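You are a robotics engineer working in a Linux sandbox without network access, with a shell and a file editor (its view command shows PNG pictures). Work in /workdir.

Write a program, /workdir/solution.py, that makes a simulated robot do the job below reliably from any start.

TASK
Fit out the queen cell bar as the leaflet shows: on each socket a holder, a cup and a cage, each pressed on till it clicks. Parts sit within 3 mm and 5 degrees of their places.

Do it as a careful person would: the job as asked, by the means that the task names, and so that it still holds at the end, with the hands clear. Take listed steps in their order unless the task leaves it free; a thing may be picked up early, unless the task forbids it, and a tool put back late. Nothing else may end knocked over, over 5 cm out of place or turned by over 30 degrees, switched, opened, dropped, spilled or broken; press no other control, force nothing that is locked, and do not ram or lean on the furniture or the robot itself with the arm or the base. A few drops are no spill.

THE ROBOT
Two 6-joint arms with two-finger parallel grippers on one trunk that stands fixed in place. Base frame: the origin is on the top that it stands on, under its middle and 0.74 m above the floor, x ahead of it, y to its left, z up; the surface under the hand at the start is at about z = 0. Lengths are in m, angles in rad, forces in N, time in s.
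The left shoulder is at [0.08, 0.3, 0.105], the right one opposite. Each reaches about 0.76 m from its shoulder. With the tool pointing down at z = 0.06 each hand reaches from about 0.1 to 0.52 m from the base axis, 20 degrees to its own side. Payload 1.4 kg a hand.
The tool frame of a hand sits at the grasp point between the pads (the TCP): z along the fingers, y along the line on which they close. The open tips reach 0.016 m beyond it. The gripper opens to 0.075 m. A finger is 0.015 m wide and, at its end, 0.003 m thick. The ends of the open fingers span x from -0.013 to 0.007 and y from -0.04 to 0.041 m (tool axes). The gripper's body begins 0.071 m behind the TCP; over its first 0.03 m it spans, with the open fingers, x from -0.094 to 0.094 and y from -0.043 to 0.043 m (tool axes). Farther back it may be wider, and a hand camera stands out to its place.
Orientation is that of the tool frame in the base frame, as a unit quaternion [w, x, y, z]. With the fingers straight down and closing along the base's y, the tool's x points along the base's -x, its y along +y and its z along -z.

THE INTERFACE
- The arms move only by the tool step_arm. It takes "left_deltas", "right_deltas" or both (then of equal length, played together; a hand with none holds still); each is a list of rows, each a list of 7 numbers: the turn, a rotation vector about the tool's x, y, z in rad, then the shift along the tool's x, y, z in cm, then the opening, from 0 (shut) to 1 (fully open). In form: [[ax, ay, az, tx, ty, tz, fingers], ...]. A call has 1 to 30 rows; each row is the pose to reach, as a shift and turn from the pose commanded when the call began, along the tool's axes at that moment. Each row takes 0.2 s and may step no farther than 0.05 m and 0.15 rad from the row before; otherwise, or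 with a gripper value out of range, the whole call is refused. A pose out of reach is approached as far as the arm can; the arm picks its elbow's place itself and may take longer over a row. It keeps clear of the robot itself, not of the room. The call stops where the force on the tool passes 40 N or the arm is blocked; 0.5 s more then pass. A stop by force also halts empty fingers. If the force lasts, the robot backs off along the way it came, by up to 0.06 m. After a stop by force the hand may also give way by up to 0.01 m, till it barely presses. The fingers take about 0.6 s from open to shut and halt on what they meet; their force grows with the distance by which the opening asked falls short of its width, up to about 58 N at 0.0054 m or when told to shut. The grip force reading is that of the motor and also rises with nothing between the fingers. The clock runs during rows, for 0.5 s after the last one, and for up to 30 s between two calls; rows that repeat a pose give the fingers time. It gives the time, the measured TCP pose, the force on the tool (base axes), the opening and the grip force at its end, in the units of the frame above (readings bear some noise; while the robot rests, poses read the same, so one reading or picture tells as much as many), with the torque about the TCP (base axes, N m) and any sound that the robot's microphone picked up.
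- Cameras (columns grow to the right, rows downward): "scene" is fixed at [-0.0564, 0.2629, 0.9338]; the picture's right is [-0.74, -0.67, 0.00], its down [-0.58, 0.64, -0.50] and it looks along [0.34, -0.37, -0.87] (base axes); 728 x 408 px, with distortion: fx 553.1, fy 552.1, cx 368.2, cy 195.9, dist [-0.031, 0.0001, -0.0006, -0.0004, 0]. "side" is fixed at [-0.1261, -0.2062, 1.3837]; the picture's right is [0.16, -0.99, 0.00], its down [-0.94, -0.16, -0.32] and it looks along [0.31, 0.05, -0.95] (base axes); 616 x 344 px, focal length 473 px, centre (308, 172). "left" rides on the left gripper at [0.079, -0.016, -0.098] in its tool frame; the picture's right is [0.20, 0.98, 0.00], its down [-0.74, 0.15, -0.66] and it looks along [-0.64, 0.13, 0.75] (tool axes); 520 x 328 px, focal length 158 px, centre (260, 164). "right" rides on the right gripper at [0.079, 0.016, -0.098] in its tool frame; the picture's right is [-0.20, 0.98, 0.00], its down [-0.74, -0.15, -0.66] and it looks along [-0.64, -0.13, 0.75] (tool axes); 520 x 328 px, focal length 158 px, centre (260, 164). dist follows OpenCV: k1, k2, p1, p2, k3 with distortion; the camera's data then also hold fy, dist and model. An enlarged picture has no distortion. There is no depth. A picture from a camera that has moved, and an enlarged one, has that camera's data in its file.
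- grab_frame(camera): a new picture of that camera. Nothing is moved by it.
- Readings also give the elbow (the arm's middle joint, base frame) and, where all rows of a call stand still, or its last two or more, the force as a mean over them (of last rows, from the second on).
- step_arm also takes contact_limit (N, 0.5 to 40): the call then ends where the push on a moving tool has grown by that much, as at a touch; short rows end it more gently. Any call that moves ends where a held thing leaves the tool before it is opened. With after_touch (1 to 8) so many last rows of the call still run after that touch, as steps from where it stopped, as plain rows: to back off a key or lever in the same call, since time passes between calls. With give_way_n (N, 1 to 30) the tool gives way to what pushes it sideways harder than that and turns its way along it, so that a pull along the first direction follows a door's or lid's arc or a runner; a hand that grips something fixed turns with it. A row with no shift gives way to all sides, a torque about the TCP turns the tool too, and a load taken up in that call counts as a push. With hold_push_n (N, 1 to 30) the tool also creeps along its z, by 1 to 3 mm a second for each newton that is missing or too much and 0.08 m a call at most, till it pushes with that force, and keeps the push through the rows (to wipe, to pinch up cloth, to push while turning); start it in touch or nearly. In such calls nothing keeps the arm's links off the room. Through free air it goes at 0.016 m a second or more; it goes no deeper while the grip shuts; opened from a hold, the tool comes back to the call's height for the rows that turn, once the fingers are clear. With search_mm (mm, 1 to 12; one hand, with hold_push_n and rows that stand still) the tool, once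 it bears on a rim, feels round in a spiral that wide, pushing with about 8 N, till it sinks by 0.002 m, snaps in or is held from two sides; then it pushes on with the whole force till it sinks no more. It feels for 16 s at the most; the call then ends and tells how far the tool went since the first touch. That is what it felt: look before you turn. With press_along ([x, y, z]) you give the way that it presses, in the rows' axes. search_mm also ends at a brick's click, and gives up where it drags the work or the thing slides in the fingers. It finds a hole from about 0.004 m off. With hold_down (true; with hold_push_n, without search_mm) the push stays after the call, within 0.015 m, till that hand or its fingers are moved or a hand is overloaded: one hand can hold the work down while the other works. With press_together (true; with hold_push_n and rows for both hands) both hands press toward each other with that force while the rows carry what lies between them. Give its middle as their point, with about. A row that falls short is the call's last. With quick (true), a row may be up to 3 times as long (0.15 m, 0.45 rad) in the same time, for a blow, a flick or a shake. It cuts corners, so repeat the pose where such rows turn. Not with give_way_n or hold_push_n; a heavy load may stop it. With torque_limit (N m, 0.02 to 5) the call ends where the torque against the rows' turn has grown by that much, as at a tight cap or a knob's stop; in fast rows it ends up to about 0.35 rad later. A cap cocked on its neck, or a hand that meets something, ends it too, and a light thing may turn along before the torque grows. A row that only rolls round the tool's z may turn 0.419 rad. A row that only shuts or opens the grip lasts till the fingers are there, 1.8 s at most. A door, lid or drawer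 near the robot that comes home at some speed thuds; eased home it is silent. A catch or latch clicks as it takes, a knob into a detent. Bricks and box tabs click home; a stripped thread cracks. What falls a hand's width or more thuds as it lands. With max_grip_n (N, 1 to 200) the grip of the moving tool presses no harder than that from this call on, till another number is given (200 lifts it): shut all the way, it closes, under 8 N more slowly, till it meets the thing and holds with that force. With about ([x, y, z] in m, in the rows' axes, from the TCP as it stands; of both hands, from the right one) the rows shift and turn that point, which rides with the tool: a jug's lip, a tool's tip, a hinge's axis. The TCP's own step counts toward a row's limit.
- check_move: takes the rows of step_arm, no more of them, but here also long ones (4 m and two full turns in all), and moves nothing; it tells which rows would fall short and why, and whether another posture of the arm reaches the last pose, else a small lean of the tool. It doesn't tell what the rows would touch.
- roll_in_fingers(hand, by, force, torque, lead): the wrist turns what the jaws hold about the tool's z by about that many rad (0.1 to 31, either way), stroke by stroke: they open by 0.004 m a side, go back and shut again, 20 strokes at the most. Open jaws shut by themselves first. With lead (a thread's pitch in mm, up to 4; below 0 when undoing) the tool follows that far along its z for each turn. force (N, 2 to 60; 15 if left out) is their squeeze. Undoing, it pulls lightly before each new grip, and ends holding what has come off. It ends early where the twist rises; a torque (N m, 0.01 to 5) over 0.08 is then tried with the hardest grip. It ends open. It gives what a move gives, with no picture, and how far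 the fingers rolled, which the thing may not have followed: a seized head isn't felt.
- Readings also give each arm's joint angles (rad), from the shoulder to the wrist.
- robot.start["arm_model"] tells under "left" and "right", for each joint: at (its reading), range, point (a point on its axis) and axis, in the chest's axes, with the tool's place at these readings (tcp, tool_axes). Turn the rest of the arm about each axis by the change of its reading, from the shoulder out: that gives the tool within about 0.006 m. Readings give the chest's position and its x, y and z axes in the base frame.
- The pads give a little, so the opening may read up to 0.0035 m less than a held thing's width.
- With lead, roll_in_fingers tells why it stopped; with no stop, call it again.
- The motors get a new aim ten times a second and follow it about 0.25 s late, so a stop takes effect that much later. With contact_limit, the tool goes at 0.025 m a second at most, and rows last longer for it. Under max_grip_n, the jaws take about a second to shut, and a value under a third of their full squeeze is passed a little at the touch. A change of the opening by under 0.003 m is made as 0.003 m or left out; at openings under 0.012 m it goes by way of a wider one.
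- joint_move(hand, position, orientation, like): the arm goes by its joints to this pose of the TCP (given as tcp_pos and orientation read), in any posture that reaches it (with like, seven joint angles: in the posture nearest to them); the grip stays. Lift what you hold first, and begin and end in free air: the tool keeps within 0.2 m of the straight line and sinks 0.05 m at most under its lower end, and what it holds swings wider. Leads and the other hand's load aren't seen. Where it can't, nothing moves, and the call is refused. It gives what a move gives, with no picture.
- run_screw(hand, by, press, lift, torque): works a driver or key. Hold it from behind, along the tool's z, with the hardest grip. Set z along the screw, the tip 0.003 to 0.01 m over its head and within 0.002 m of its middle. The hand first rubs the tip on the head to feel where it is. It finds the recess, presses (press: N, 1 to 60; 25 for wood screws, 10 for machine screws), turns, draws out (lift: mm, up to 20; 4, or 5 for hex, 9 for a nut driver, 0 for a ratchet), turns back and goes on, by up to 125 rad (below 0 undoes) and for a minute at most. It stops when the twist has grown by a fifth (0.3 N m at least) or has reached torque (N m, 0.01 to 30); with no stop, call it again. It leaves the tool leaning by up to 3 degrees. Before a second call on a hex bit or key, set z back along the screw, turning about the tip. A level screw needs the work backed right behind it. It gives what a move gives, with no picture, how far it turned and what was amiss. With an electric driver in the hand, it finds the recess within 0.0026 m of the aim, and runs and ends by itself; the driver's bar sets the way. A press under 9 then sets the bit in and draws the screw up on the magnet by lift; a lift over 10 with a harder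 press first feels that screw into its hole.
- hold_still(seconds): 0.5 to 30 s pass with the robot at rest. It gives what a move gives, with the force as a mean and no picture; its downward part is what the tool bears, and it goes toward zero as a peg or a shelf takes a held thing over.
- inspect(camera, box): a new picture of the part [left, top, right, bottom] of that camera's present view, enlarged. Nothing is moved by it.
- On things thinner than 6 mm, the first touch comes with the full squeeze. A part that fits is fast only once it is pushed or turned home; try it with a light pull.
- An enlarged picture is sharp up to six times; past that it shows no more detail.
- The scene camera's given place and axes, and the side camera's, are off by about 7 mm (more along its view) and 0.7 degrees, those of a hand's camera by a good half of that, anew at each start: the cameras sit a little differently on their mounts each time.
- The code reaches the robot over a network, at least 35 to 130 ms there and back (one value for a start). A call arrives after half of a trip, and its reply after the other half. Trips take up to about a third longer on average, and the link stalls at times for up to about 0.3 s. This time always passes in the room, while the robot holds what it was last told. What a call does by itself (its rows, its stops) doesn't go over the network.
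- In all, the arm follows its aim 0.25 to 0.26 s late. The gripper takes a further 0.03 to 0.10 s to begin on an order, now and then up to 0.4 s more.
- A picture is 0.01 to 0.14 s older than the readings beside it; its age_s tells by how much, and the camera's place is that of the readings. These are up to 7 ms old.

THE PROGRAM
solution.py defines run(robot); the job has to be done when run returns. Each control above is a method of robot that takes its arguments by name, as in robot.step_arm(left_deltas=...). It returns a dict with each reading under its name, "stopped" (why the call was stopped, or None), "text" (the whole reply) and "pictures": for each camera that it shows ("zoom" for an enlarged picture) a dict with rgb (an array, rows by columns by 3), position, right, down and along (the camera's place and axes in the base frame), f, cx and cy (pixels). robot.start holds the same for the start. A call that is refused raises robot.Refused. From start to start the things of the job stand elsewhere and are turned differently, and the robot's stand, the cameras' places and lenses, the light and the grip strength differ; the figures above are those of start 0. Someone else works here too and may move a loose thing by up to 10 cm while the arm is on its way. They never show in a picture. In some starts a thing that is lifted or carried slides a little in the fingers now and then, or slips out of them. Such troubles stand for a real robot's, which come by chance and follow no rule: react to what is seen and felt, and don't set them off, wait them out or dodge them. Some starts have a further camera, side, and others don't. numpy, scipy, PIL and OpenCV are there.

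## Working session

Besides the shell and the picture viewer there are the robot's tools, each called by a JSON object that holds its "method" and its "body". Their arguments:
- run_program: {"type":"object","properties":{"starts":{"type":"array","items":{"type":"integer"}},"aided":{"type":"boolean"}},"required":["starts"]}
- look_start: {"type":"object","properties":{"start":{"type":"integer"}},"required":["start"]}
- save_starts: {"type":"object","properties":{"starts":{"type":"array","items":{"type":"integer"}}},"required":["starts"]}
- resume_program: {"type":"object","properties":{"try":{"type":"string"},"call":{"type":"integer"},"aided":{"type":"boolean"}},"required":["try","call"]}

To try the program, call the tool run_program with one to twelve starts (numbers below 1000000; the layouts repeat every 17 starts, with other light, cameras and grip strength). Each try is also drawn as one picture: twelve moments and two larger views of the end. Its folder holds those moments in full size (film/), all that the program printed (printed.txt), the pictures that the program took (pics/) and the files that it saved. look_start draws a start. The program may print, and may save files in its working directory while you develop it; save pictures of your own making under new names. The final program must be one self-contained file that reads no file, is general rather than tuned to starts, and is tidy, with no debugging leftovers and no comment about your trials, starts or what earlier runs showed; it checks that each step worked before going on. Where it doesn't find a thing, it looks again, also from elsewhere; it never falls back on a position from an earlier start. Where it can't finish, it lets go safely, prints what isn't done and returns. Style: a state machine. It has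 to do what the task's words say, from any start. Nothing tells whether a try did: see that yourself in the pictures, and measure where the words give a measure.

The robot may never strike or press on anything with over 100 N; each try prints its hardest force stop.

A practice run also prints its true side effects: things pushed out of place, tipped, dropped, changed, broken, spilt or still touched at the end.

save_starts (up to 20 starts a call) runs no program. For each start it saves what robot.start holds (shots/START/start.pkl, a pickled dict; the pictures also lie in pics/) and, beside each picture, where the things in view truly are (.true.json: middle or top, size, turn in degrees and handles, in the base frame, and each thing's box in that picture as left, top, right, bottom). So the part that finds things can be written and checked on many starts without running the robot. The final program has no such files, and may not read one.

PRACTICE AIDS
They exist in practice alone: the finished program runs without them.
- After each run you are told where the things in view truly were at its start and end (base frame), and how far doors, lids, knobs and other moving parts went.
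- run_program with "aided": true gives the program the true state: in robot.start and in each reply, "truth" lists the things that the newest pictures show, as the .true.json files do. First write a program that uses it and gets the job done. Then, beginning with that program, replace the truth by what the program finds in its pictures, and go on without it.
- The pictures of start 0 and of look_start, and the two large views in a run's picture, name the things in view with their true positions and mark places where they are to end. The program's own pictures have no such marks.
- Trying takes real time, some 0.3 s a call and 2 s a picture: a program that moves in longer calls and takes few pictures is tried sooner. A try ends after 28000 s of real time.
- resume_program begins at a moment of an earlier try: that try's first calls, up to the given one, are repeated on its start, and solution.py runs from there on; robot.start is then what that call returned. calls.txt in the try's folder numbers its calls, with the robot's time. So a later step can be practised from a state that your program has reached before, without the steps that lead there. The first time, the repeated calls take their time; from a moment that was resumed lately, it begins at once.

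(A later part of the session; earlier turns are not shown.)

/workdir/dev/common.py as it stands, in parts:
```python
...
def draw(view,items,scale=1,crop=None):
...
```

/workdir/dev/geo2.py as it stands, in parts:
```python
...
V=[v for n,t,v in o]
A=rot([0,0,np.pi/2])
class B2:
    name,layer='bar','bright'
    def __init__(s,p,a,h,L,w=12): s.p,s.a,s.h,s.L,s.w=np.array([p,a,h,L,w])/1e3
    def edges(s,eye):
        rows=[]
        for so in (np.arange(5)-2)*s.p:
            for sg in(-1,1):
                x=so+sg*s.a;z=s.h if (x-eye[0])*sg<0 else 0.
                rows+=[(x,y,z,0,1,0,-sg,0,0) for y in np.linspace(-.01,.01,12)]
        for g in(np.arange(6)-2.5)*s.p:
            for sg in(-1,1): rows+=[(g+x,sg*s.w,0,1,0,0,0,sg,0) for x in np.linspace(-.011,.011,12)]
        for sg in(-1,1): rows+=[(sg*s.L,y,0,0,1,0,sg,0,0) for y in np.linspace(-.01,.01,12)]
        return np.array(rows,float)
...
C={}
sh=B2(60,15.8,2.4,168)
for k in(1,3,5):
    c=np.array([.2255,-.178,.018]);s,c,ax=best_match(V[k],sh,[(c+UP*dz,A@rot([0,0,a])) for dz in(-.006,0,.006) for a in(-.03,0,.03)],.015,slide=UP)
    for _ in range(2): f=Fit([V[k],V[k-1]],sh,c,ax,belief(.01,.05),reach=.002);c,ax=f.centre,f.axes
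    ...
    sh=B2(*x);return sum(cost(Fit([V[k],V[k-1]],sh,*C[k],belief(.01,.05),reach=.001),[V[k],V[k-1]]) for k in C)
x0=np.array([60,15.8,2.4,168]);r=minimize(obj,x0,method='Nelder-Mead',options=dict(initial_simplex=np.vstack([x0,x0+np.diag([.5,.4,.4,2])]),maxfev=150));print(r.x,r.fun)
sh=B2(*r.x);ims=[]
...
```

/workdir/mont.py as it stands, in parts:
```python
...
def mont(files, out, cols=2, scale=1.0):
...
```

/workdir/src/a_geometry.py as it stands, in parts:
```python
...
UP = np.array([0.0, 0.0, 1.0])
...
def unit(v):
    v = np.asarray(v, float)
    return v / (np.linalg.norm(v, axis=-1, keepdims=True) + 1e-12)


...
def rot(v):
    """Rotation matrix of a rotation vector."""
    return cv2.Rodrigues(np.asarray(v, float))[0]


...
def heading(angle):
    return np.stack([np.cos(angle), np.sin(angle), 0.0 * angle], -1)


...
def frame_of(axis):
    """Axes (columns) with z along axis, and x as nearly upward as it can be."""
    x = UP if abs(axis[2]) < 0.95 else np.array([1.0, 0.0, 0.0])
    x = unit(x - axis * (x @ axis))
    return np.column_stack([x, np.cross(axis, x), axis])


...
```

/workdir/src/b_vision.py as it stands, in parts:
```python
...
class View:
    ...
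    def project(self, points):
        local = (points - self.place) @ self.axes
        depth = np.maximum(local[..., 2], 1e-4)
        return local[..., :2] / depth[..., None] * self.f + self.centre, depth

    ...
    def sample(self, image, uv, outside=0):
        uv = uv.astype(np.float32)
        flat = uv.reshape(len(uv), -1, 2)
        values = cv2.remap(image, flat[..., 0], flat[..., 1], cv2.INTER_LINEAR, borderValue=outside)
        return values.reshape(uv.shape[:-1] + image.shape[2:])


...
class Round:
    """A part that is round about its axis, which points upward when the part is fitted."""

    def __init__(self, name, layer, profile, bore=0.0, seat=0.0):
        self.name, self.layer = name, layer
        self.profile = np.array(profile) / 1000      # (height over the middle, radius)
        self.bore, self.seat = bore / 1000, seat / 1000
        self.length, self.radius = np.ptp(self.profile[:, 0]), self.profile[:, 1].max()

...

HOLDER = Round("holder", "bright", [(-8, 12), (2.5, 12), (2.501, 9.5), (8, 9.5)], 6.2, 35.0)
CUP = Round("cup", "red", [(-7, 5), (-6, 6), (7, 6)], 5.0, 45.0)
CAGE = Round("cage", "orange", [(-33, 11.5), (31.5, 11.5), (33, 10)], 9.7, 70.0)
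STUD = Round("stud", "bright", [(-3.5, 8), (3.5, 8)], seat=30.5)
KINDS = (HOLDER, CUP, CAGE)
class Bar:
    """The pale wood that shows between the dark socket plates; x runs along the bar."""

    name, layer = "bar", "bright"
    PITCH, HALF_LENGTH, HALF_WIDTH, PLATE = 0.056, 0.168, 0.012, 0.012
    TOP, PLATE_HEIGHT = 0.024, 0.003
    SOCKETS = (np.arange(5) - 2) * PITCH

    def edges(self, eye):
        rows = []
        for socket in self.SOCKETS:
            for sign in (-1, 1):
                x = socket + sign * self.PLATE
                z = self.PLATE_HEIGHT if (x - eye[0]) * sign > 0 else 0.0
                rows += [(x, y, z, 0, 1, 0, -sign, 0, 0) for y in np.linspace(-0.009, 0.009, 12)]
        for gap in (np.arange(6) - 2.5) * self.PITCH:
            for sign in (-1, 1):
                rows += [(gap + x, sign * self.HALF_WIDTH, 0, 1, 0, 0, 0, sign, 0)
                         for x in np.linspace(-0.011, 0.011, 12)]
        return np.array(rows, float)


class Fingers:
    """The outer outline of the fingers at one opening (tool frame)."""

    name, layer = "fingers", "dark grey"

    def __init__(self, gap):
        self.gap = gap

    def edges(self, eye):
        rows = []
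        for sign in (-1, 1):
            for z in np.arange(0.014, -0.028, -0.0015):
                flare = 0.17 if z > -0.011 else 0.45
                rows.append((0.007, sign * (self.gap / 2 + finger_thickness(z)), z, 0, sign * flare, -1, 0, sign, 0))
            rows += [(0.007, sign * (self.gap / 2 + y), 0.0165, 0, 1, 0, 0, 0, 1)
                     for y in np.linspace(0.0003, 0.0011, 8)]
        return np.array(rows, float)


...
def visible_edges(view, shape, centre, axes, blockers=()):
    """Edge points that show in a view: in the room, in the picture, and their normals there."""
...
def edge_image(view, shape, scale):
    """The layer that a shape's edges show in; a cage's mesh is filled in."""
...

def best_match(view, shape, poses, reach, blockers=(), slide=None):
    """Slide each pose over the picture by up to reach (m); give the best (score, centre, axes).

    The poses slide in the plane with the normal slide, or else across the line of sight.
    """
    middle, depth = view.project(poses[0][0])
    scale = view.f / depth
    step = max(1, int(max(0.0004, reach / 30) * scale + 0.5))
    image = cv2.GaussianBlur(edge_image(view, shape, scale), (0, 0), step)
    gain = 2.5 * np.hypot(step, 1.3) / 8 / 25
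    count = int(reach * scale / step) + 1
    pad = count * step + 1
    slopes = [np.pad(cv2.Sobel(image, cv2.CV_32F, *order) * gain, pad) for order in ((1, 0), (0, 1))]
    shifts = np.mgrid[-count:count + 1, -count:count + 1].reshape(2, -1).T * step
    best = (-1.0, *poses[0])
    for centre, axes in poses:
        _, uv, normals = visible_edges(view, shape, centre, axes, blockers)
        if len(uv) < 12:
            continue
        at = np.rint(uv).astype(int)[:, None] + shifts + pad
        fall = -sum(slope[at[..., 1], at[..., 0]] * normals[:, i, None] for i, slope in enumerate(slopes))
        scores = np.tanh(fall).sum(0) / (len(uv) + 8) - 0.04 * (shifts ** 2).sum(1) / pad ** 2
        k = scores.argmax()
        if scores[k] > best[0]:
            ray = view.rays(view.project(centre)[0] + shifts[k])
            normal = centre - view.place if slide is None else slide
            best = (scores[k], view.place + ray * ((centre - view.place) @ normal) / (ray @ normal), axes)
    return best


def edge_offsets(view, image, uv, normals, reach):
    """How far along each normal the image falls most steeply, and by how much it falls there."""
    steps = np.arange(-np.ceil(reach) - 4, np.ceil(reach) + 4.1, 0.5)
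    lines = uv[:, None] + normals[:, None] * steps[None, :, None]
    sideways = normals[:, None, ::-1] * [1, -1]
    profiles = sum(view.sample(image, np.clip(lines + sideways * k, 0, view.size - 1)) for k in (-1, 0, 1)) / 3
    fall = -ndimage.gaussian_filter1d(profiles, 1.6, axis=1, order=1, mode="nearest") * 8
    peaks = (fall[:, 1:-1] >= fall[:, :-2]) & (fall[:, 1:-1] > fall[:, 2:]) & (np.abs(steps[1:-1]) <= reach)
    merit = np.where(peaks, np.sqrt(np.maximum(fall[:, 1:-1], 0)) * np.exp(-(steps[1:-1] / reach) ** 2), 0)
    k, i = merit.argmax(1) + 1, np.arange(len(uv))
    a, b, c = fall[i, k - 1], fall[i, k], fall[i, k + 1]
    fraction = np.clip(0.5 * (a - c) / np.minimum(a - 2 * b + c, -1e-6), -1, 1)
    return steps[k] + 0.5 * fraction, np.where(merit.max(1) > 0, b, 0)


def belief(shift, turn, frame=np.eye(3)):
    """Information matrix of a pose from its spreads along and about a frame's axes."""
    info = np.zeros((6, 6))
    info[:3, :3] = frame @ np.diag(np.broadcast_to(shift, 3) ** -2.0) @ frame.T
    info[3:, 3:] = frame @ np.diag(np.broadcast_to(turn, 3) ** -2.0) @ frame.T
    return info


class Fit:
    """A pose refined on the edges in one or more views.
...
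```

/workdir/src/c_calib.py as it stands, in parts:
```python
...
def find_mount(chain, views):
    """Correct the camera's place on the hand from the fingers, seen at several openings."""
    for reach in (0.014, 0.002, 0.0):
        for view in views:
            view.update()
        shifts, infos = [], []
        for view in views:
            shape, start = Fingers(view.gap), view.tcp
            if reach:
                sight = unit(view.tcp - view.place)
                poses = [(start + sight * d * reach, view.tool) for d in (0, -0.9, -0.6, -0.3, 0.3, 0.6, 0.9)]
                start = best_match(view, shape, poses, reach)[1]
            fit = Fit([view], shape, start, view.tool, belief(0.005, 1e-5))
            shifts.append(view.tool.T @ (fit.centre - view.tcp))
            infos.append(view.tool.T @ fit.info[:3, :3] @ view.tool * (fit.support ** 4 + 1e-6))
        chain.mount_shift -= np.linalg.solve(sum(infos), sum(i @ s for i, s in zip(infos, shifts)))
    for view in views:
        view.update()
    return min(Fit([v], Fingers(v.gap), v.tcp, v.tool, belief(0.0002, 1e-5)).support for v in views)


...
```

View /workdir/v/a.png

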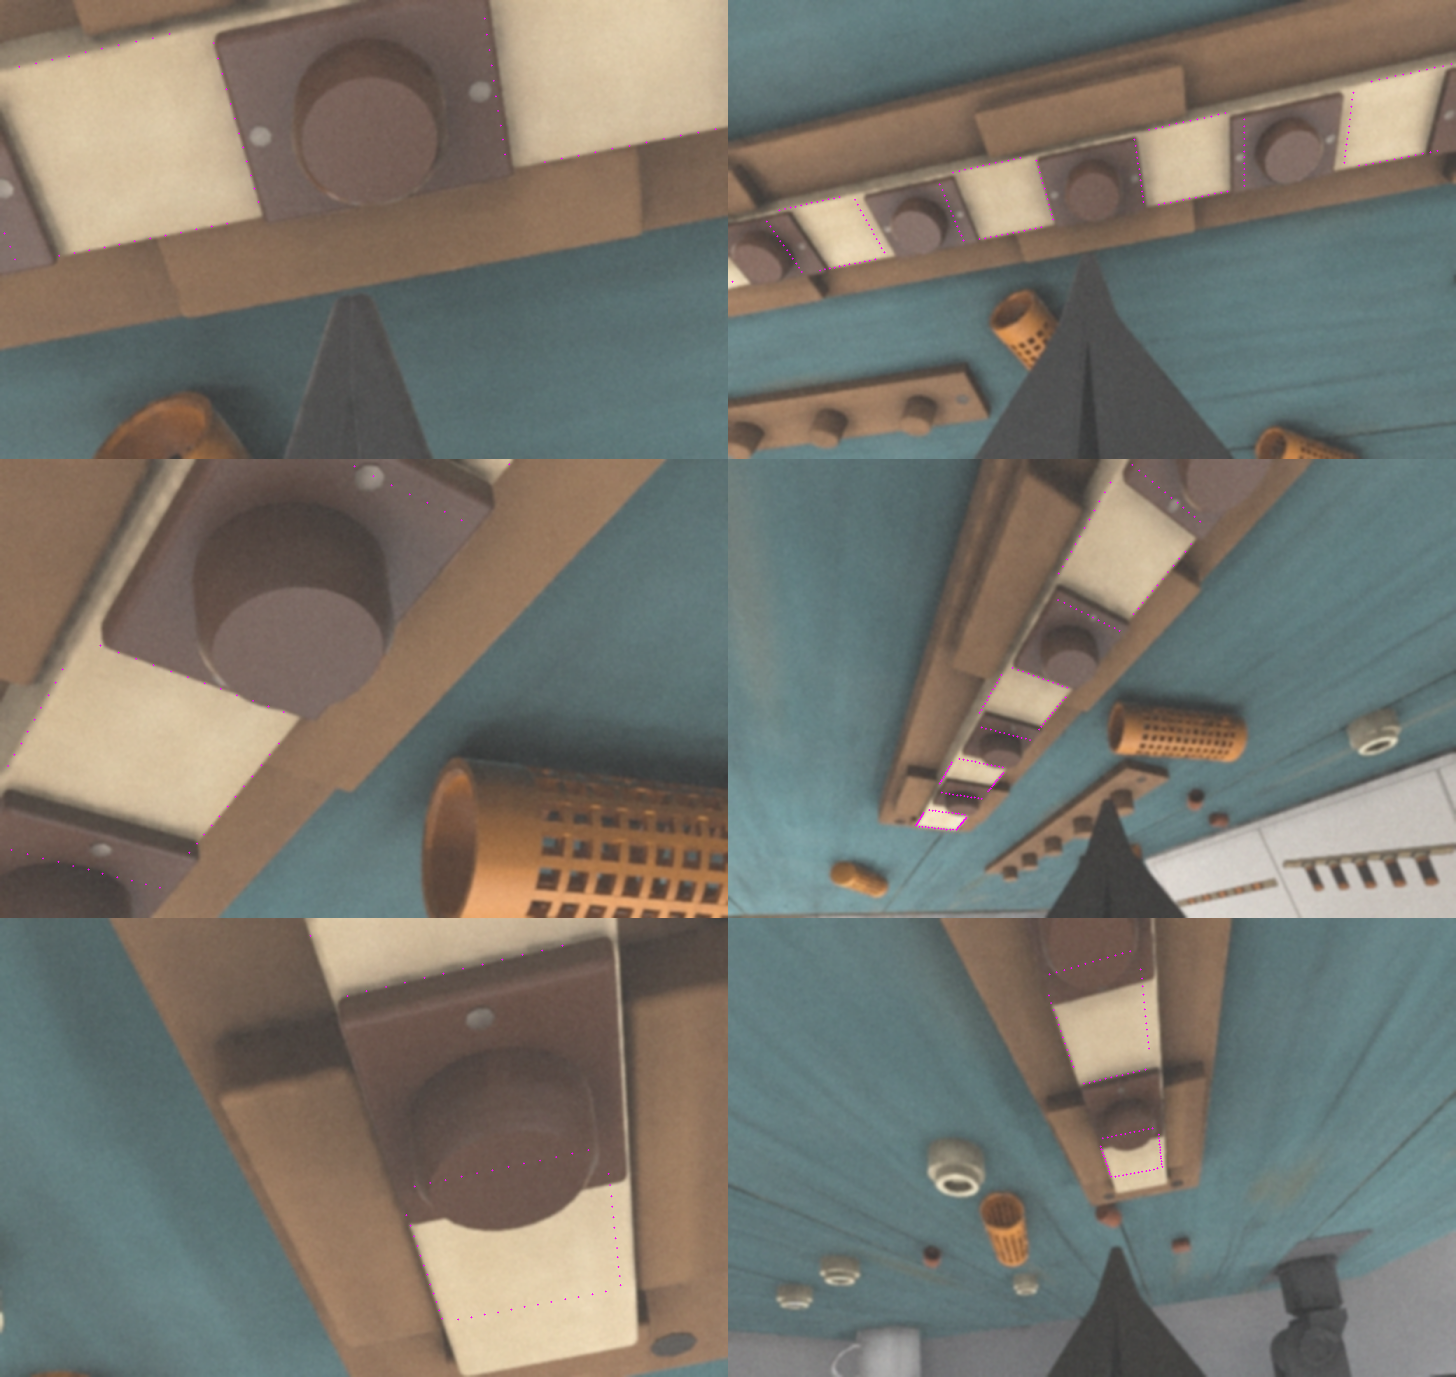

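```bash
cd /workdir/dev; sed -i 's/B2(60,15.8,2.4,168)/B2(56,15,2.3,168)/; s/x0=np.array(\[60,15.8,2.4,168\])/x0=np.array([56,15,2.3,168])/' geo2.py
sed -i 's/for dz in(-.006,0,.006) for a/for dz in(-.006,-.003,0,.003,.006,.009) for a/' geo2.py
python3 geo2.py
```

```text
1 0.8072525806440339 0.7985347985347986 [ 225.86 -177.32   20.38] [0.51 0.2  0.22]
3 0.6876615674498944 0.6083333333333333 [ 227.78 -176.43   21.88] [-0.34 -0.15  0.22]
5 0.8967200376380344 0.28289473684210525 [ 219.05 -176.16   18.74] [ 2.57 -0.26 -3.46]
[ 55.68  15.28   2.21 170.13] 2.6452513023608892
0.8461538461538461 [ 225.28 -177.59   21.72]
0.6016597510373444 [ 227.2  -176.08   22.97]
0.2894736842105263 [ 219.45 -174.58   20.28]
```

View /workdir/v/a.png

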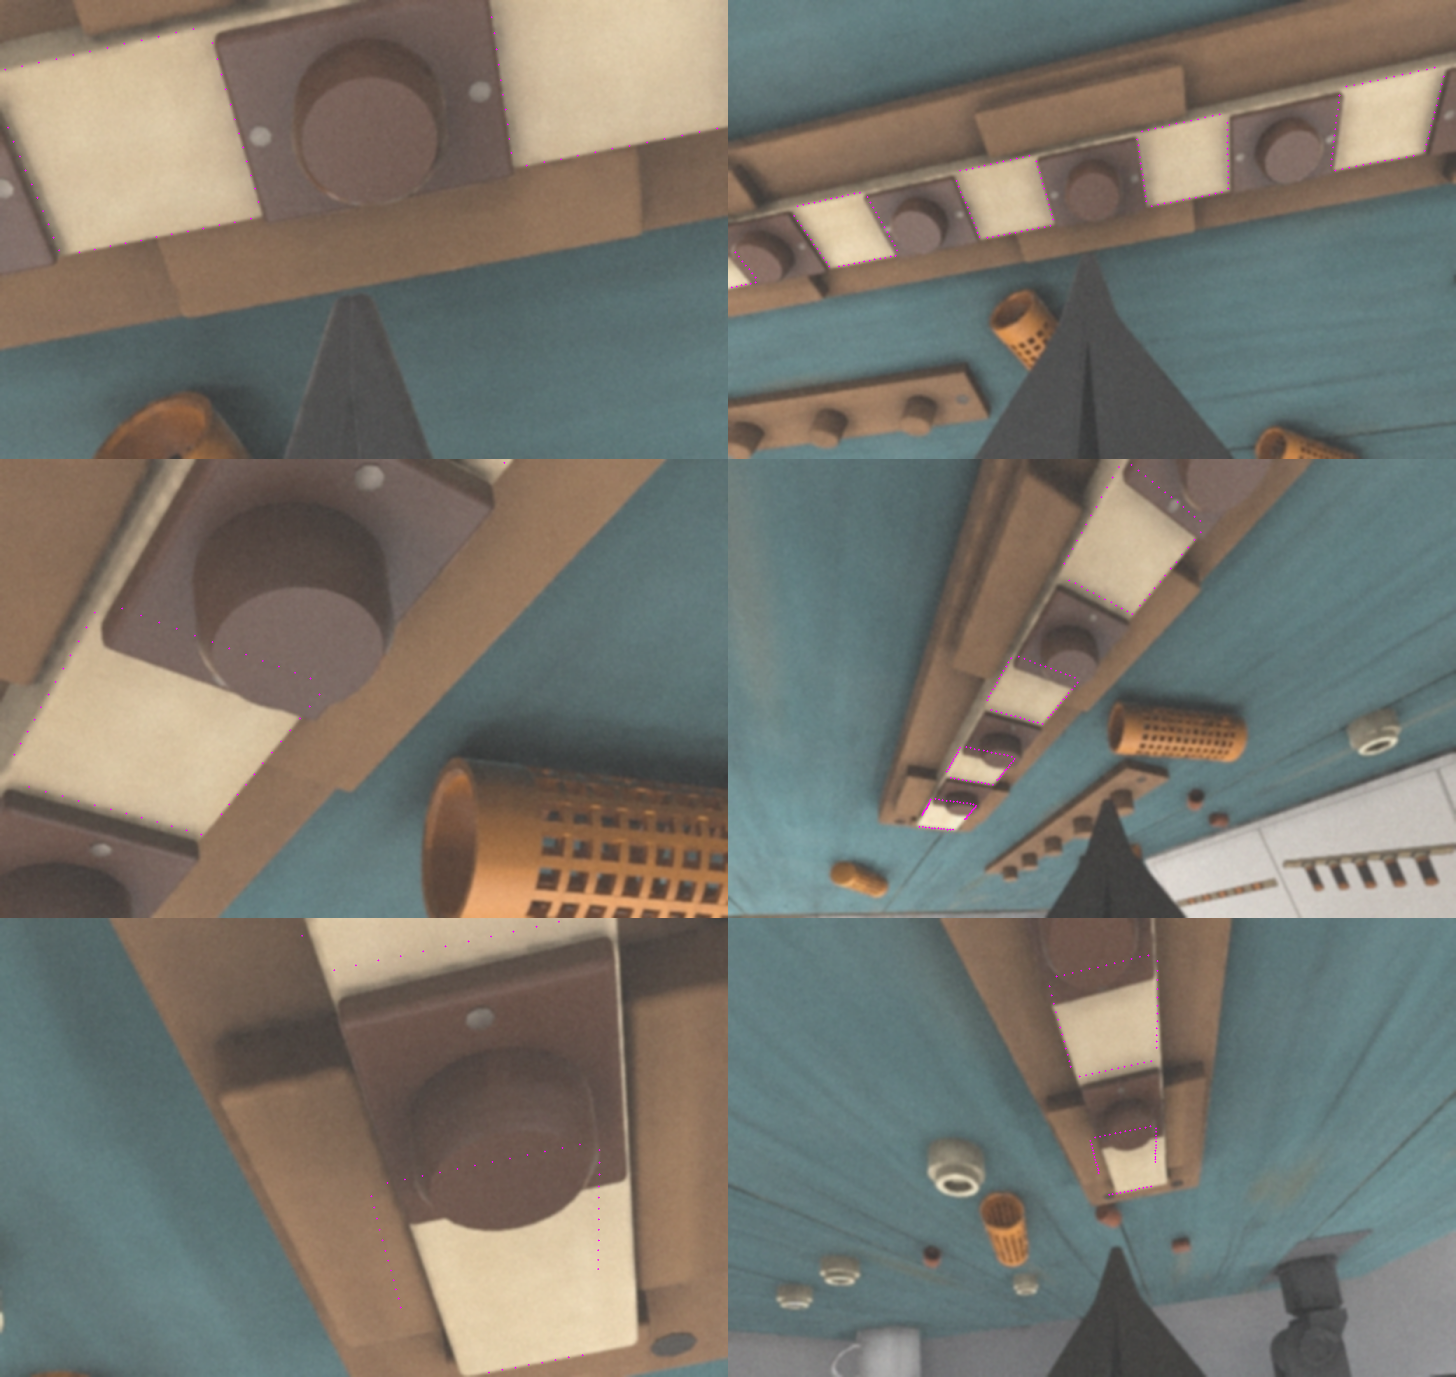

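```bash
cd /workdir; python3 - <<'EOF'
s=open('src/b_vision.py').read()
a=s.index('def best_match');b=s.index('def edge_offsets')
s=s[:a]+'''def best_match(view, shape, poses, reach, blockers=(), frame=np.eye(3)):
    """Try each pose at every shift within reach (m, along the axes of frame).

    Gives (score, centre, axes) of the one with the most contrast across its edges.
    """
    reach = np.broadcast_to(reach, 3)
    scale = view.f / view.project(poses[0][0])[1]
    step = max(0.0005, 1.2 / scale, reach.max() / 10)
    counts = np.rint(reach / step).astype(int)
    grid = np.mgrid[tuple(slice(-n, n + 1) for n in counts)].reshape(3, -1).T
    shifts = (grid * step @ frame.T).astype(np.float32)
    cost = 0.05 * ((grid / np.maximum(counts, 1)) ** 2).sum(1)
    image = cv2.GaussianBlur(edge_image(view, shape, scale), (0, 0), 0.3 * step * scale)
    best = (-1.0, *poses[0])
    for centre, axes in poses:
        points, _, normals = visible_edges(view, shape, centre, axes, blockers)
        if len(points) < 12:
            continue
        few = np.linspace(0, len(points) - 1, min(len(points), 110)).astype(int)
        local = ((points[few] - view.place) @ view.axes).astype(np.float32)[:, None] + shifts @ view.axes.astype(np.float32)
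        zoom = view.f / np.maximum(local[..., 2:], 0.01)
        uv, across = local[..., :2] * zoom + view.centre, normals[few, None] * np.maximum(zoom * step, 1.5)
        fall = view.sample(image, uv - across, np.nan) - view.sample(image, uv + across, np.nan)
        scores = np.nansum(np.tanh(fall / shape.contrast), 0) / (len(few) + 8) - cost
        k = scores.argmax()
        if scores[k] > best[0]:
            best = (float(scores[k]), centre + shifts[k], axes)
    return best


'''+s[b:]
s=s.replace('def __init__(self, name, layer, profile, bore=0.0, seat=0.0):\n        self.name, self.layer = name, layer','def __init__(self, name, layer, contrast, profile, bore=0.0, seat=0.0):\n        self.name, self.layer, self.contrast = name, layer, contrast')
s=s.replace('"holder", "bright", [','"holder", "bright", 25, [').replace('"cup", "red", [','"cup", "red", 40, [').replace('"cage", "orange", [','"cage", "orange", 50, [').replace('"stud", "bright", [','"stud", "bright", 25, [')
s=s.replace('name, layer = "bar", "bright"','name, layer, contrast = "bar", "bright", 55').replace('name, layer = "fingers", "dark grey"','name, layer, contrast = "fingers", "dark grey", 40')
open('src/b_vision.py','w').write(s)
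s=open('src/c_calib.py').read()
s=s.replace('''                sight = unit(view.tcp - view.place)
                poses = [(start + sight * d * reach, view.tool) for d in (0, -0.9, -0.6, -0.3, 0.3, 0.6, 0.9)]
                start = best_match(view, shape, poses, reach)[1]
''','''                start = best_match(view, shape, [(start, view.tool)], reach)[1]
''')
open('src/c_calib.py','w').write(s)
s=open('dev/geo2.py').read()
s=s.replace("name,layer='bar','bright'","name,layer,contrast='bar','bright',55")
s=s.replace("[(c+UP*dz,A@rot([0,0,a])) for dz in(-.006,-.003,0,.003,.006,.009) for a in(-.03,0,.03)],.015,slide=UP)","[(c,A@rot([0,0,a])) for a in(-.02,0,.02)],.012)")
open('dev/geo2.py','w').write(s)
EOF
cd dev; time python3 geo2.py
```

```text
1 0.6718582487106324 0.7985347985347986 [ 225.86 -177.32   20.38] [0.51 0.2  0.22]
3 0.5123369727134705 0.628099173553719 [ 227.8  -177.78   21.91] [-0.04 -0.06  0.36]
5 0.20392464256286622 0.76875 [ 224.52 -170.55   23.87] [-0.15  1.    0.35]
[ 56.67  15.49   1.79 167.62] 1.6673146365098033
0.8529411764705882 [ 226.19 -177.74   19.57]
0.6639004149377593 [ 227.1  -176.61   23.16]
0.6956521739130435 [ 224.54 -170.85   23.4 ]
real	0m9.299s
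user	0m9.198s
sys	0m0.340s
```

```bash
cd /workdir/dev; python3 - <<'EOF'
s=open('geo2.py').read()
s=s[:s.index('def obj')]+'''
def mk(x): return B2(56,x[0],x[1],168,x[2])
def obj(x):
    sh=mk(x);return sum(cost(Fit([V[k],V[k-1]],sh,*C[k],belief(.01,.05),reach=.001),[V[k],V[k-1]]) for k in C)
x0=np.array([15.2,2.2,12]);r=minimize(obj,x0,method='Nelder-Mead',options=dict(initial_simplex=np.vstack([x0,x0+np.diag([.3,.3,.2])]),maxfev=80));print(r.x,r.fun)
sh=mk(r.x);ims=[]
for k in C:
    f=Fit([V[k],V[k-1]],sh,*C[k],belief(.01,.05));print(f.support,f.centre*1e3)
    ims+=[draw(V[k-1],[(sh,f.centre,f.axes)]+[(Round('s','bright',1,[(2,8.25),(8.3,8.25),(9.2,7.45)]),f.centre+f.axes[:,0]*x,f.axes) for x in(0,.112)],2)]
def tune(kind,views,c0,axes,make,x0,dx):
    P={}
    for k in views:
        s,c,ax=best_match(V[k],kind,[(np.array(c0),a) for a in axes],.012)
        f=Fit([V[k]],kind,c,ax,belief(.01,.04));P[k]=f.centre,f.axes;print(k,'%.2f %.2f'%(s,f.support),f.centre*1e3,f.axis)
    def obj(x):
        make(x);return sum(cost(Fit([V[k]],kind,*P[k],belief(.01,.04),reach=.0008),[V[k]]) for k in views)
    x0=np.array(x0,float);r=minimize(obj,x0,method='Nelder-Mead',options=dict(initial_simplex=np.vstack([x0,x0+np.diag(dx)]),maxfev=120));print(r.x,r.fun);make(r.x)
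    for k in views:
        f=Fit([V[k]],kind,*P[k],belief(.01,.04));print(f.support,f.centre*1e3,f.axis);ims.append(draw(V[k],[(kind,f.centre,f.axes)],2))
def setp(kind,p,b=None):
    kind.profile=np.array(p)/1e3
    if b: kind.bore=b/1e3
setp(HOLDER,[(-8,12),(2.6,12),(2.601,8.8),(8,8.8)],6.6)
tune(HOLDER,(6,7),[.305,-.027,.006],[np.eye(3)],lambda x:setp(HOLDER,[(-8,12),(x[0],12),(x[0]+.001,x[1]),(8,x[1])],x[2]),[2.6,8.8,6.6],[.4,.3,.3])
L=lambda a:[frame_of(heading(np.radians(a+d))) for d in range(0,360,10)]
tune(CUP,(8,9,10),[.394,-.277,.004],L(0),lambda x:setp(CUP,[(-7,x[2]-x[0]),(-7+x[1],x[2]),(7,x[2])]),[1,1,6],[.3,.3,.2])
tune(CAGE,(11,12,13),[.309,-.212,.010],L(0),lambda x:setp(CAGE,[(-33,x[2]),(33-x[1],x[2]),(33,x[2]-x[0])]),[1.5,1.5,11.5],[.4,.4,.2])
mont(ims,'../v/a.png',3,.6)
'''
open('geo2.py','w').write(s)
EOF
time python3 geo2.py
```

```text
1 0.6718582487106324 0.7985347985347986 [ 225.86 -177.32   20.38] [0.51 0.2  0.22]
3 0.5123369727134705 0.628099173553719 [ 227.8  -177.78   21.91] [-0.04 -0.06  0.36]
5 0.20392464256286622 0.76875 [ 224.52 -170.55   23.87] [-0.15  1.    0.35]
[14.99  2.44 12.15] 1.7579757814624672
0.8029197080291971 [ 225.95 -177.3    20.21]
0.6502057613168725 [ 228.28 -178.87   21.13]
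0.7625 [ 224.59 -169.35   21.98]
6 0.88 0.68 [305.23 -27.22   3.81] [-0.03 -0.03  1.  ]
7 0.87 0.66 [304.99 -22.79   7.07] [-0.02 -0.05  1.  ]
[2.82 9.37 6.96] 0.6978618544557995
0.7777777777777778 [305.55 -27.09   3.54] [ 0.01 -0.01  1.  ]
0.7257142857142858 [305.13 -22.08   6.26] [ 0.02 -0.02  1.  ]
8 0.83 0.99 [ 395.68 -277.44    2.34] [-0.67  0.74  0.05]
9 0.78 0.90 [ 397.02 -278.38    2.72] [ 0.66 -0.75  0.  ]
10 0.80 0.88 [ 398.87 -276.63    3.52] [-0.68  0.73  0.05]
[1.05 0.99 5.74] 0.33421158647251015
1.0 [ 394.12 -277.25    5.68] [-0.66  0.75  0.03]
0.9230769230769231 [ 395.74 -276.08    5.34] [ 0.65 -0.76 -0.03]
0.9568965517241379 [ 396.7  -278.24    6.1 ] [-0.66  0.76  0.02]
11 0.78 0.96 [ 310.68 -211.66    8.53] [ 0.96  0.29 -0.01]
12 0.75 0.91 [ 310.42 -213.45    9.35] [-0.96 -0.28  0.02]
13 0.78 0.86 [ 310.05 -208.37    9.  ] [-0.95 -0.3   0.02]
[ 2.05  1.45 11.43] 0.46938963985156545
1.0 [ 309.62 -211.65   10.25] [ 0.96  0.29 -0.  ]
0.9145299145299145 [ 310.27 -213.19    9.74] [-0.96 -0.27  0.03]
0.8842975206611571 [ 310.02 -208.6     9.3 ] [-0.95 -0.3   0.02]
real	0m29.542s
user	0m29.855s
sys	0m0.944s
```

View /workdir/v/a.png

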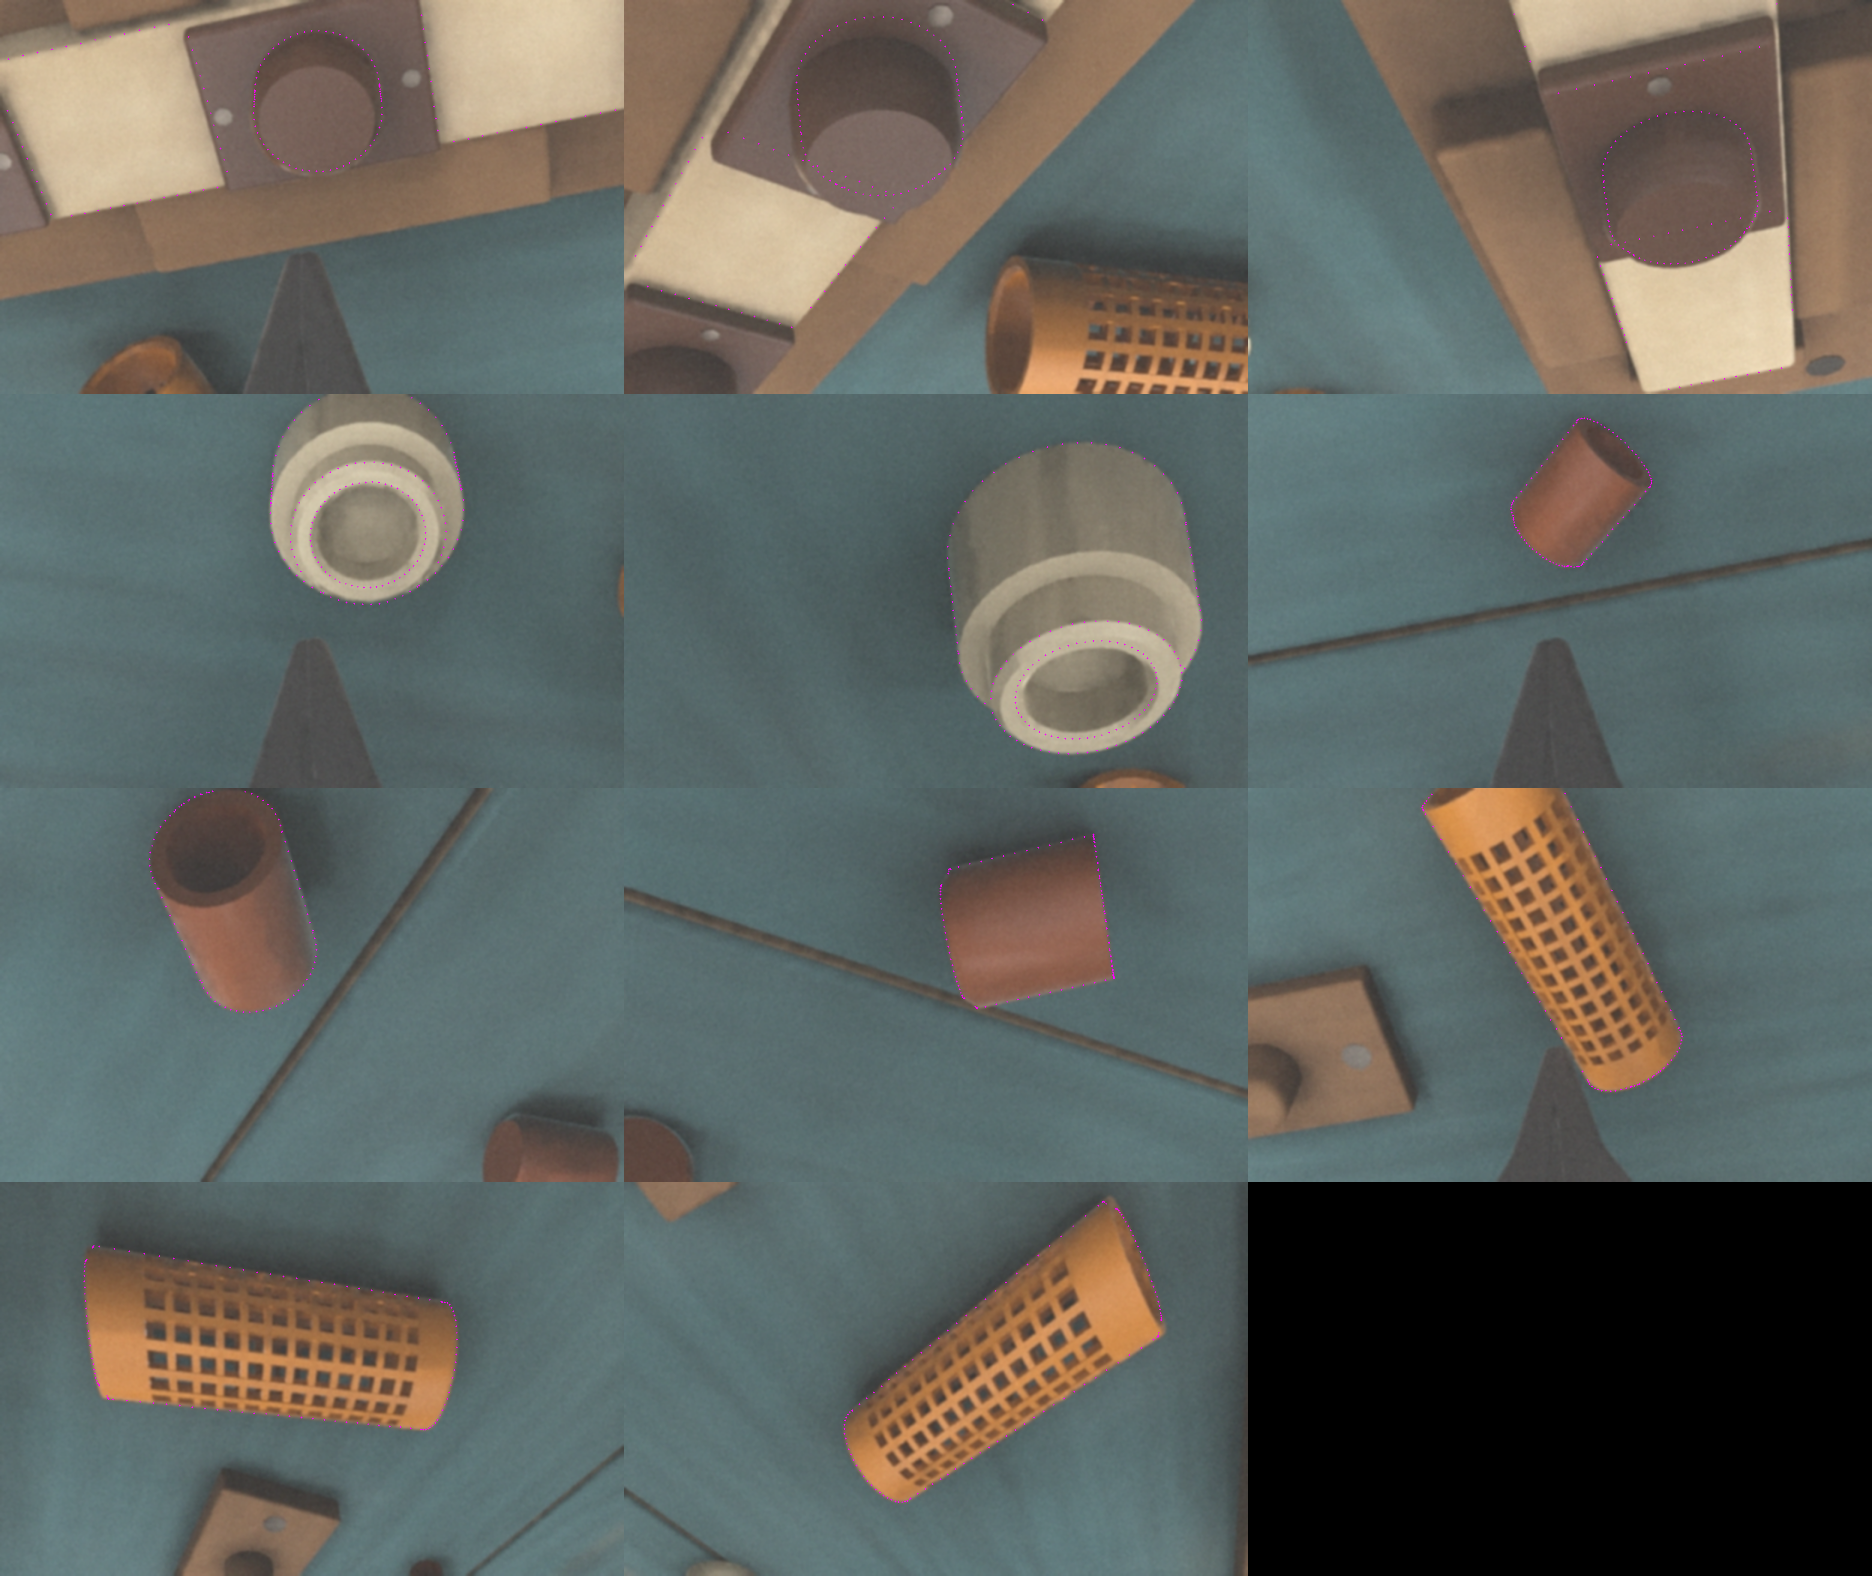

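```bash
cd /workdir/dev; sed -i 's/(x-eye\[0\])\*sg<0/(x-eye[0])*sg>0/' geo2.py; python3 - <<'EOF'
s=open('geo2.py').read()
s=s[:s.index('def tune')]+"mont(ims,'../v/a.png',2,.8)\n"
open('geo3.py','w').write(s)
EOF
python3 geo3.py
```

```text
1 0.7792240929603577 1.0 [ 225.   -177.38   22.41] [0.55 1.87 0.25]
3 0.6536491651535035 0.8506224066390041 [ 226.93 -178.68   23.52] [0.11 1.03 0.4 ]
5 0.2193872412443161 0.8113207547169812 [ 224.53 -171.57   23.14] [0.27 1.05 0.36]
[14.9   2.24 11.73] 0.7660126916920109
1.0 [ 224.93 -177.36   22.48]
0.8888888888888888 [ 226.48 -178.23   24.23]
0.8930817610062893 [ 224.35 -174.39   26.67]
```

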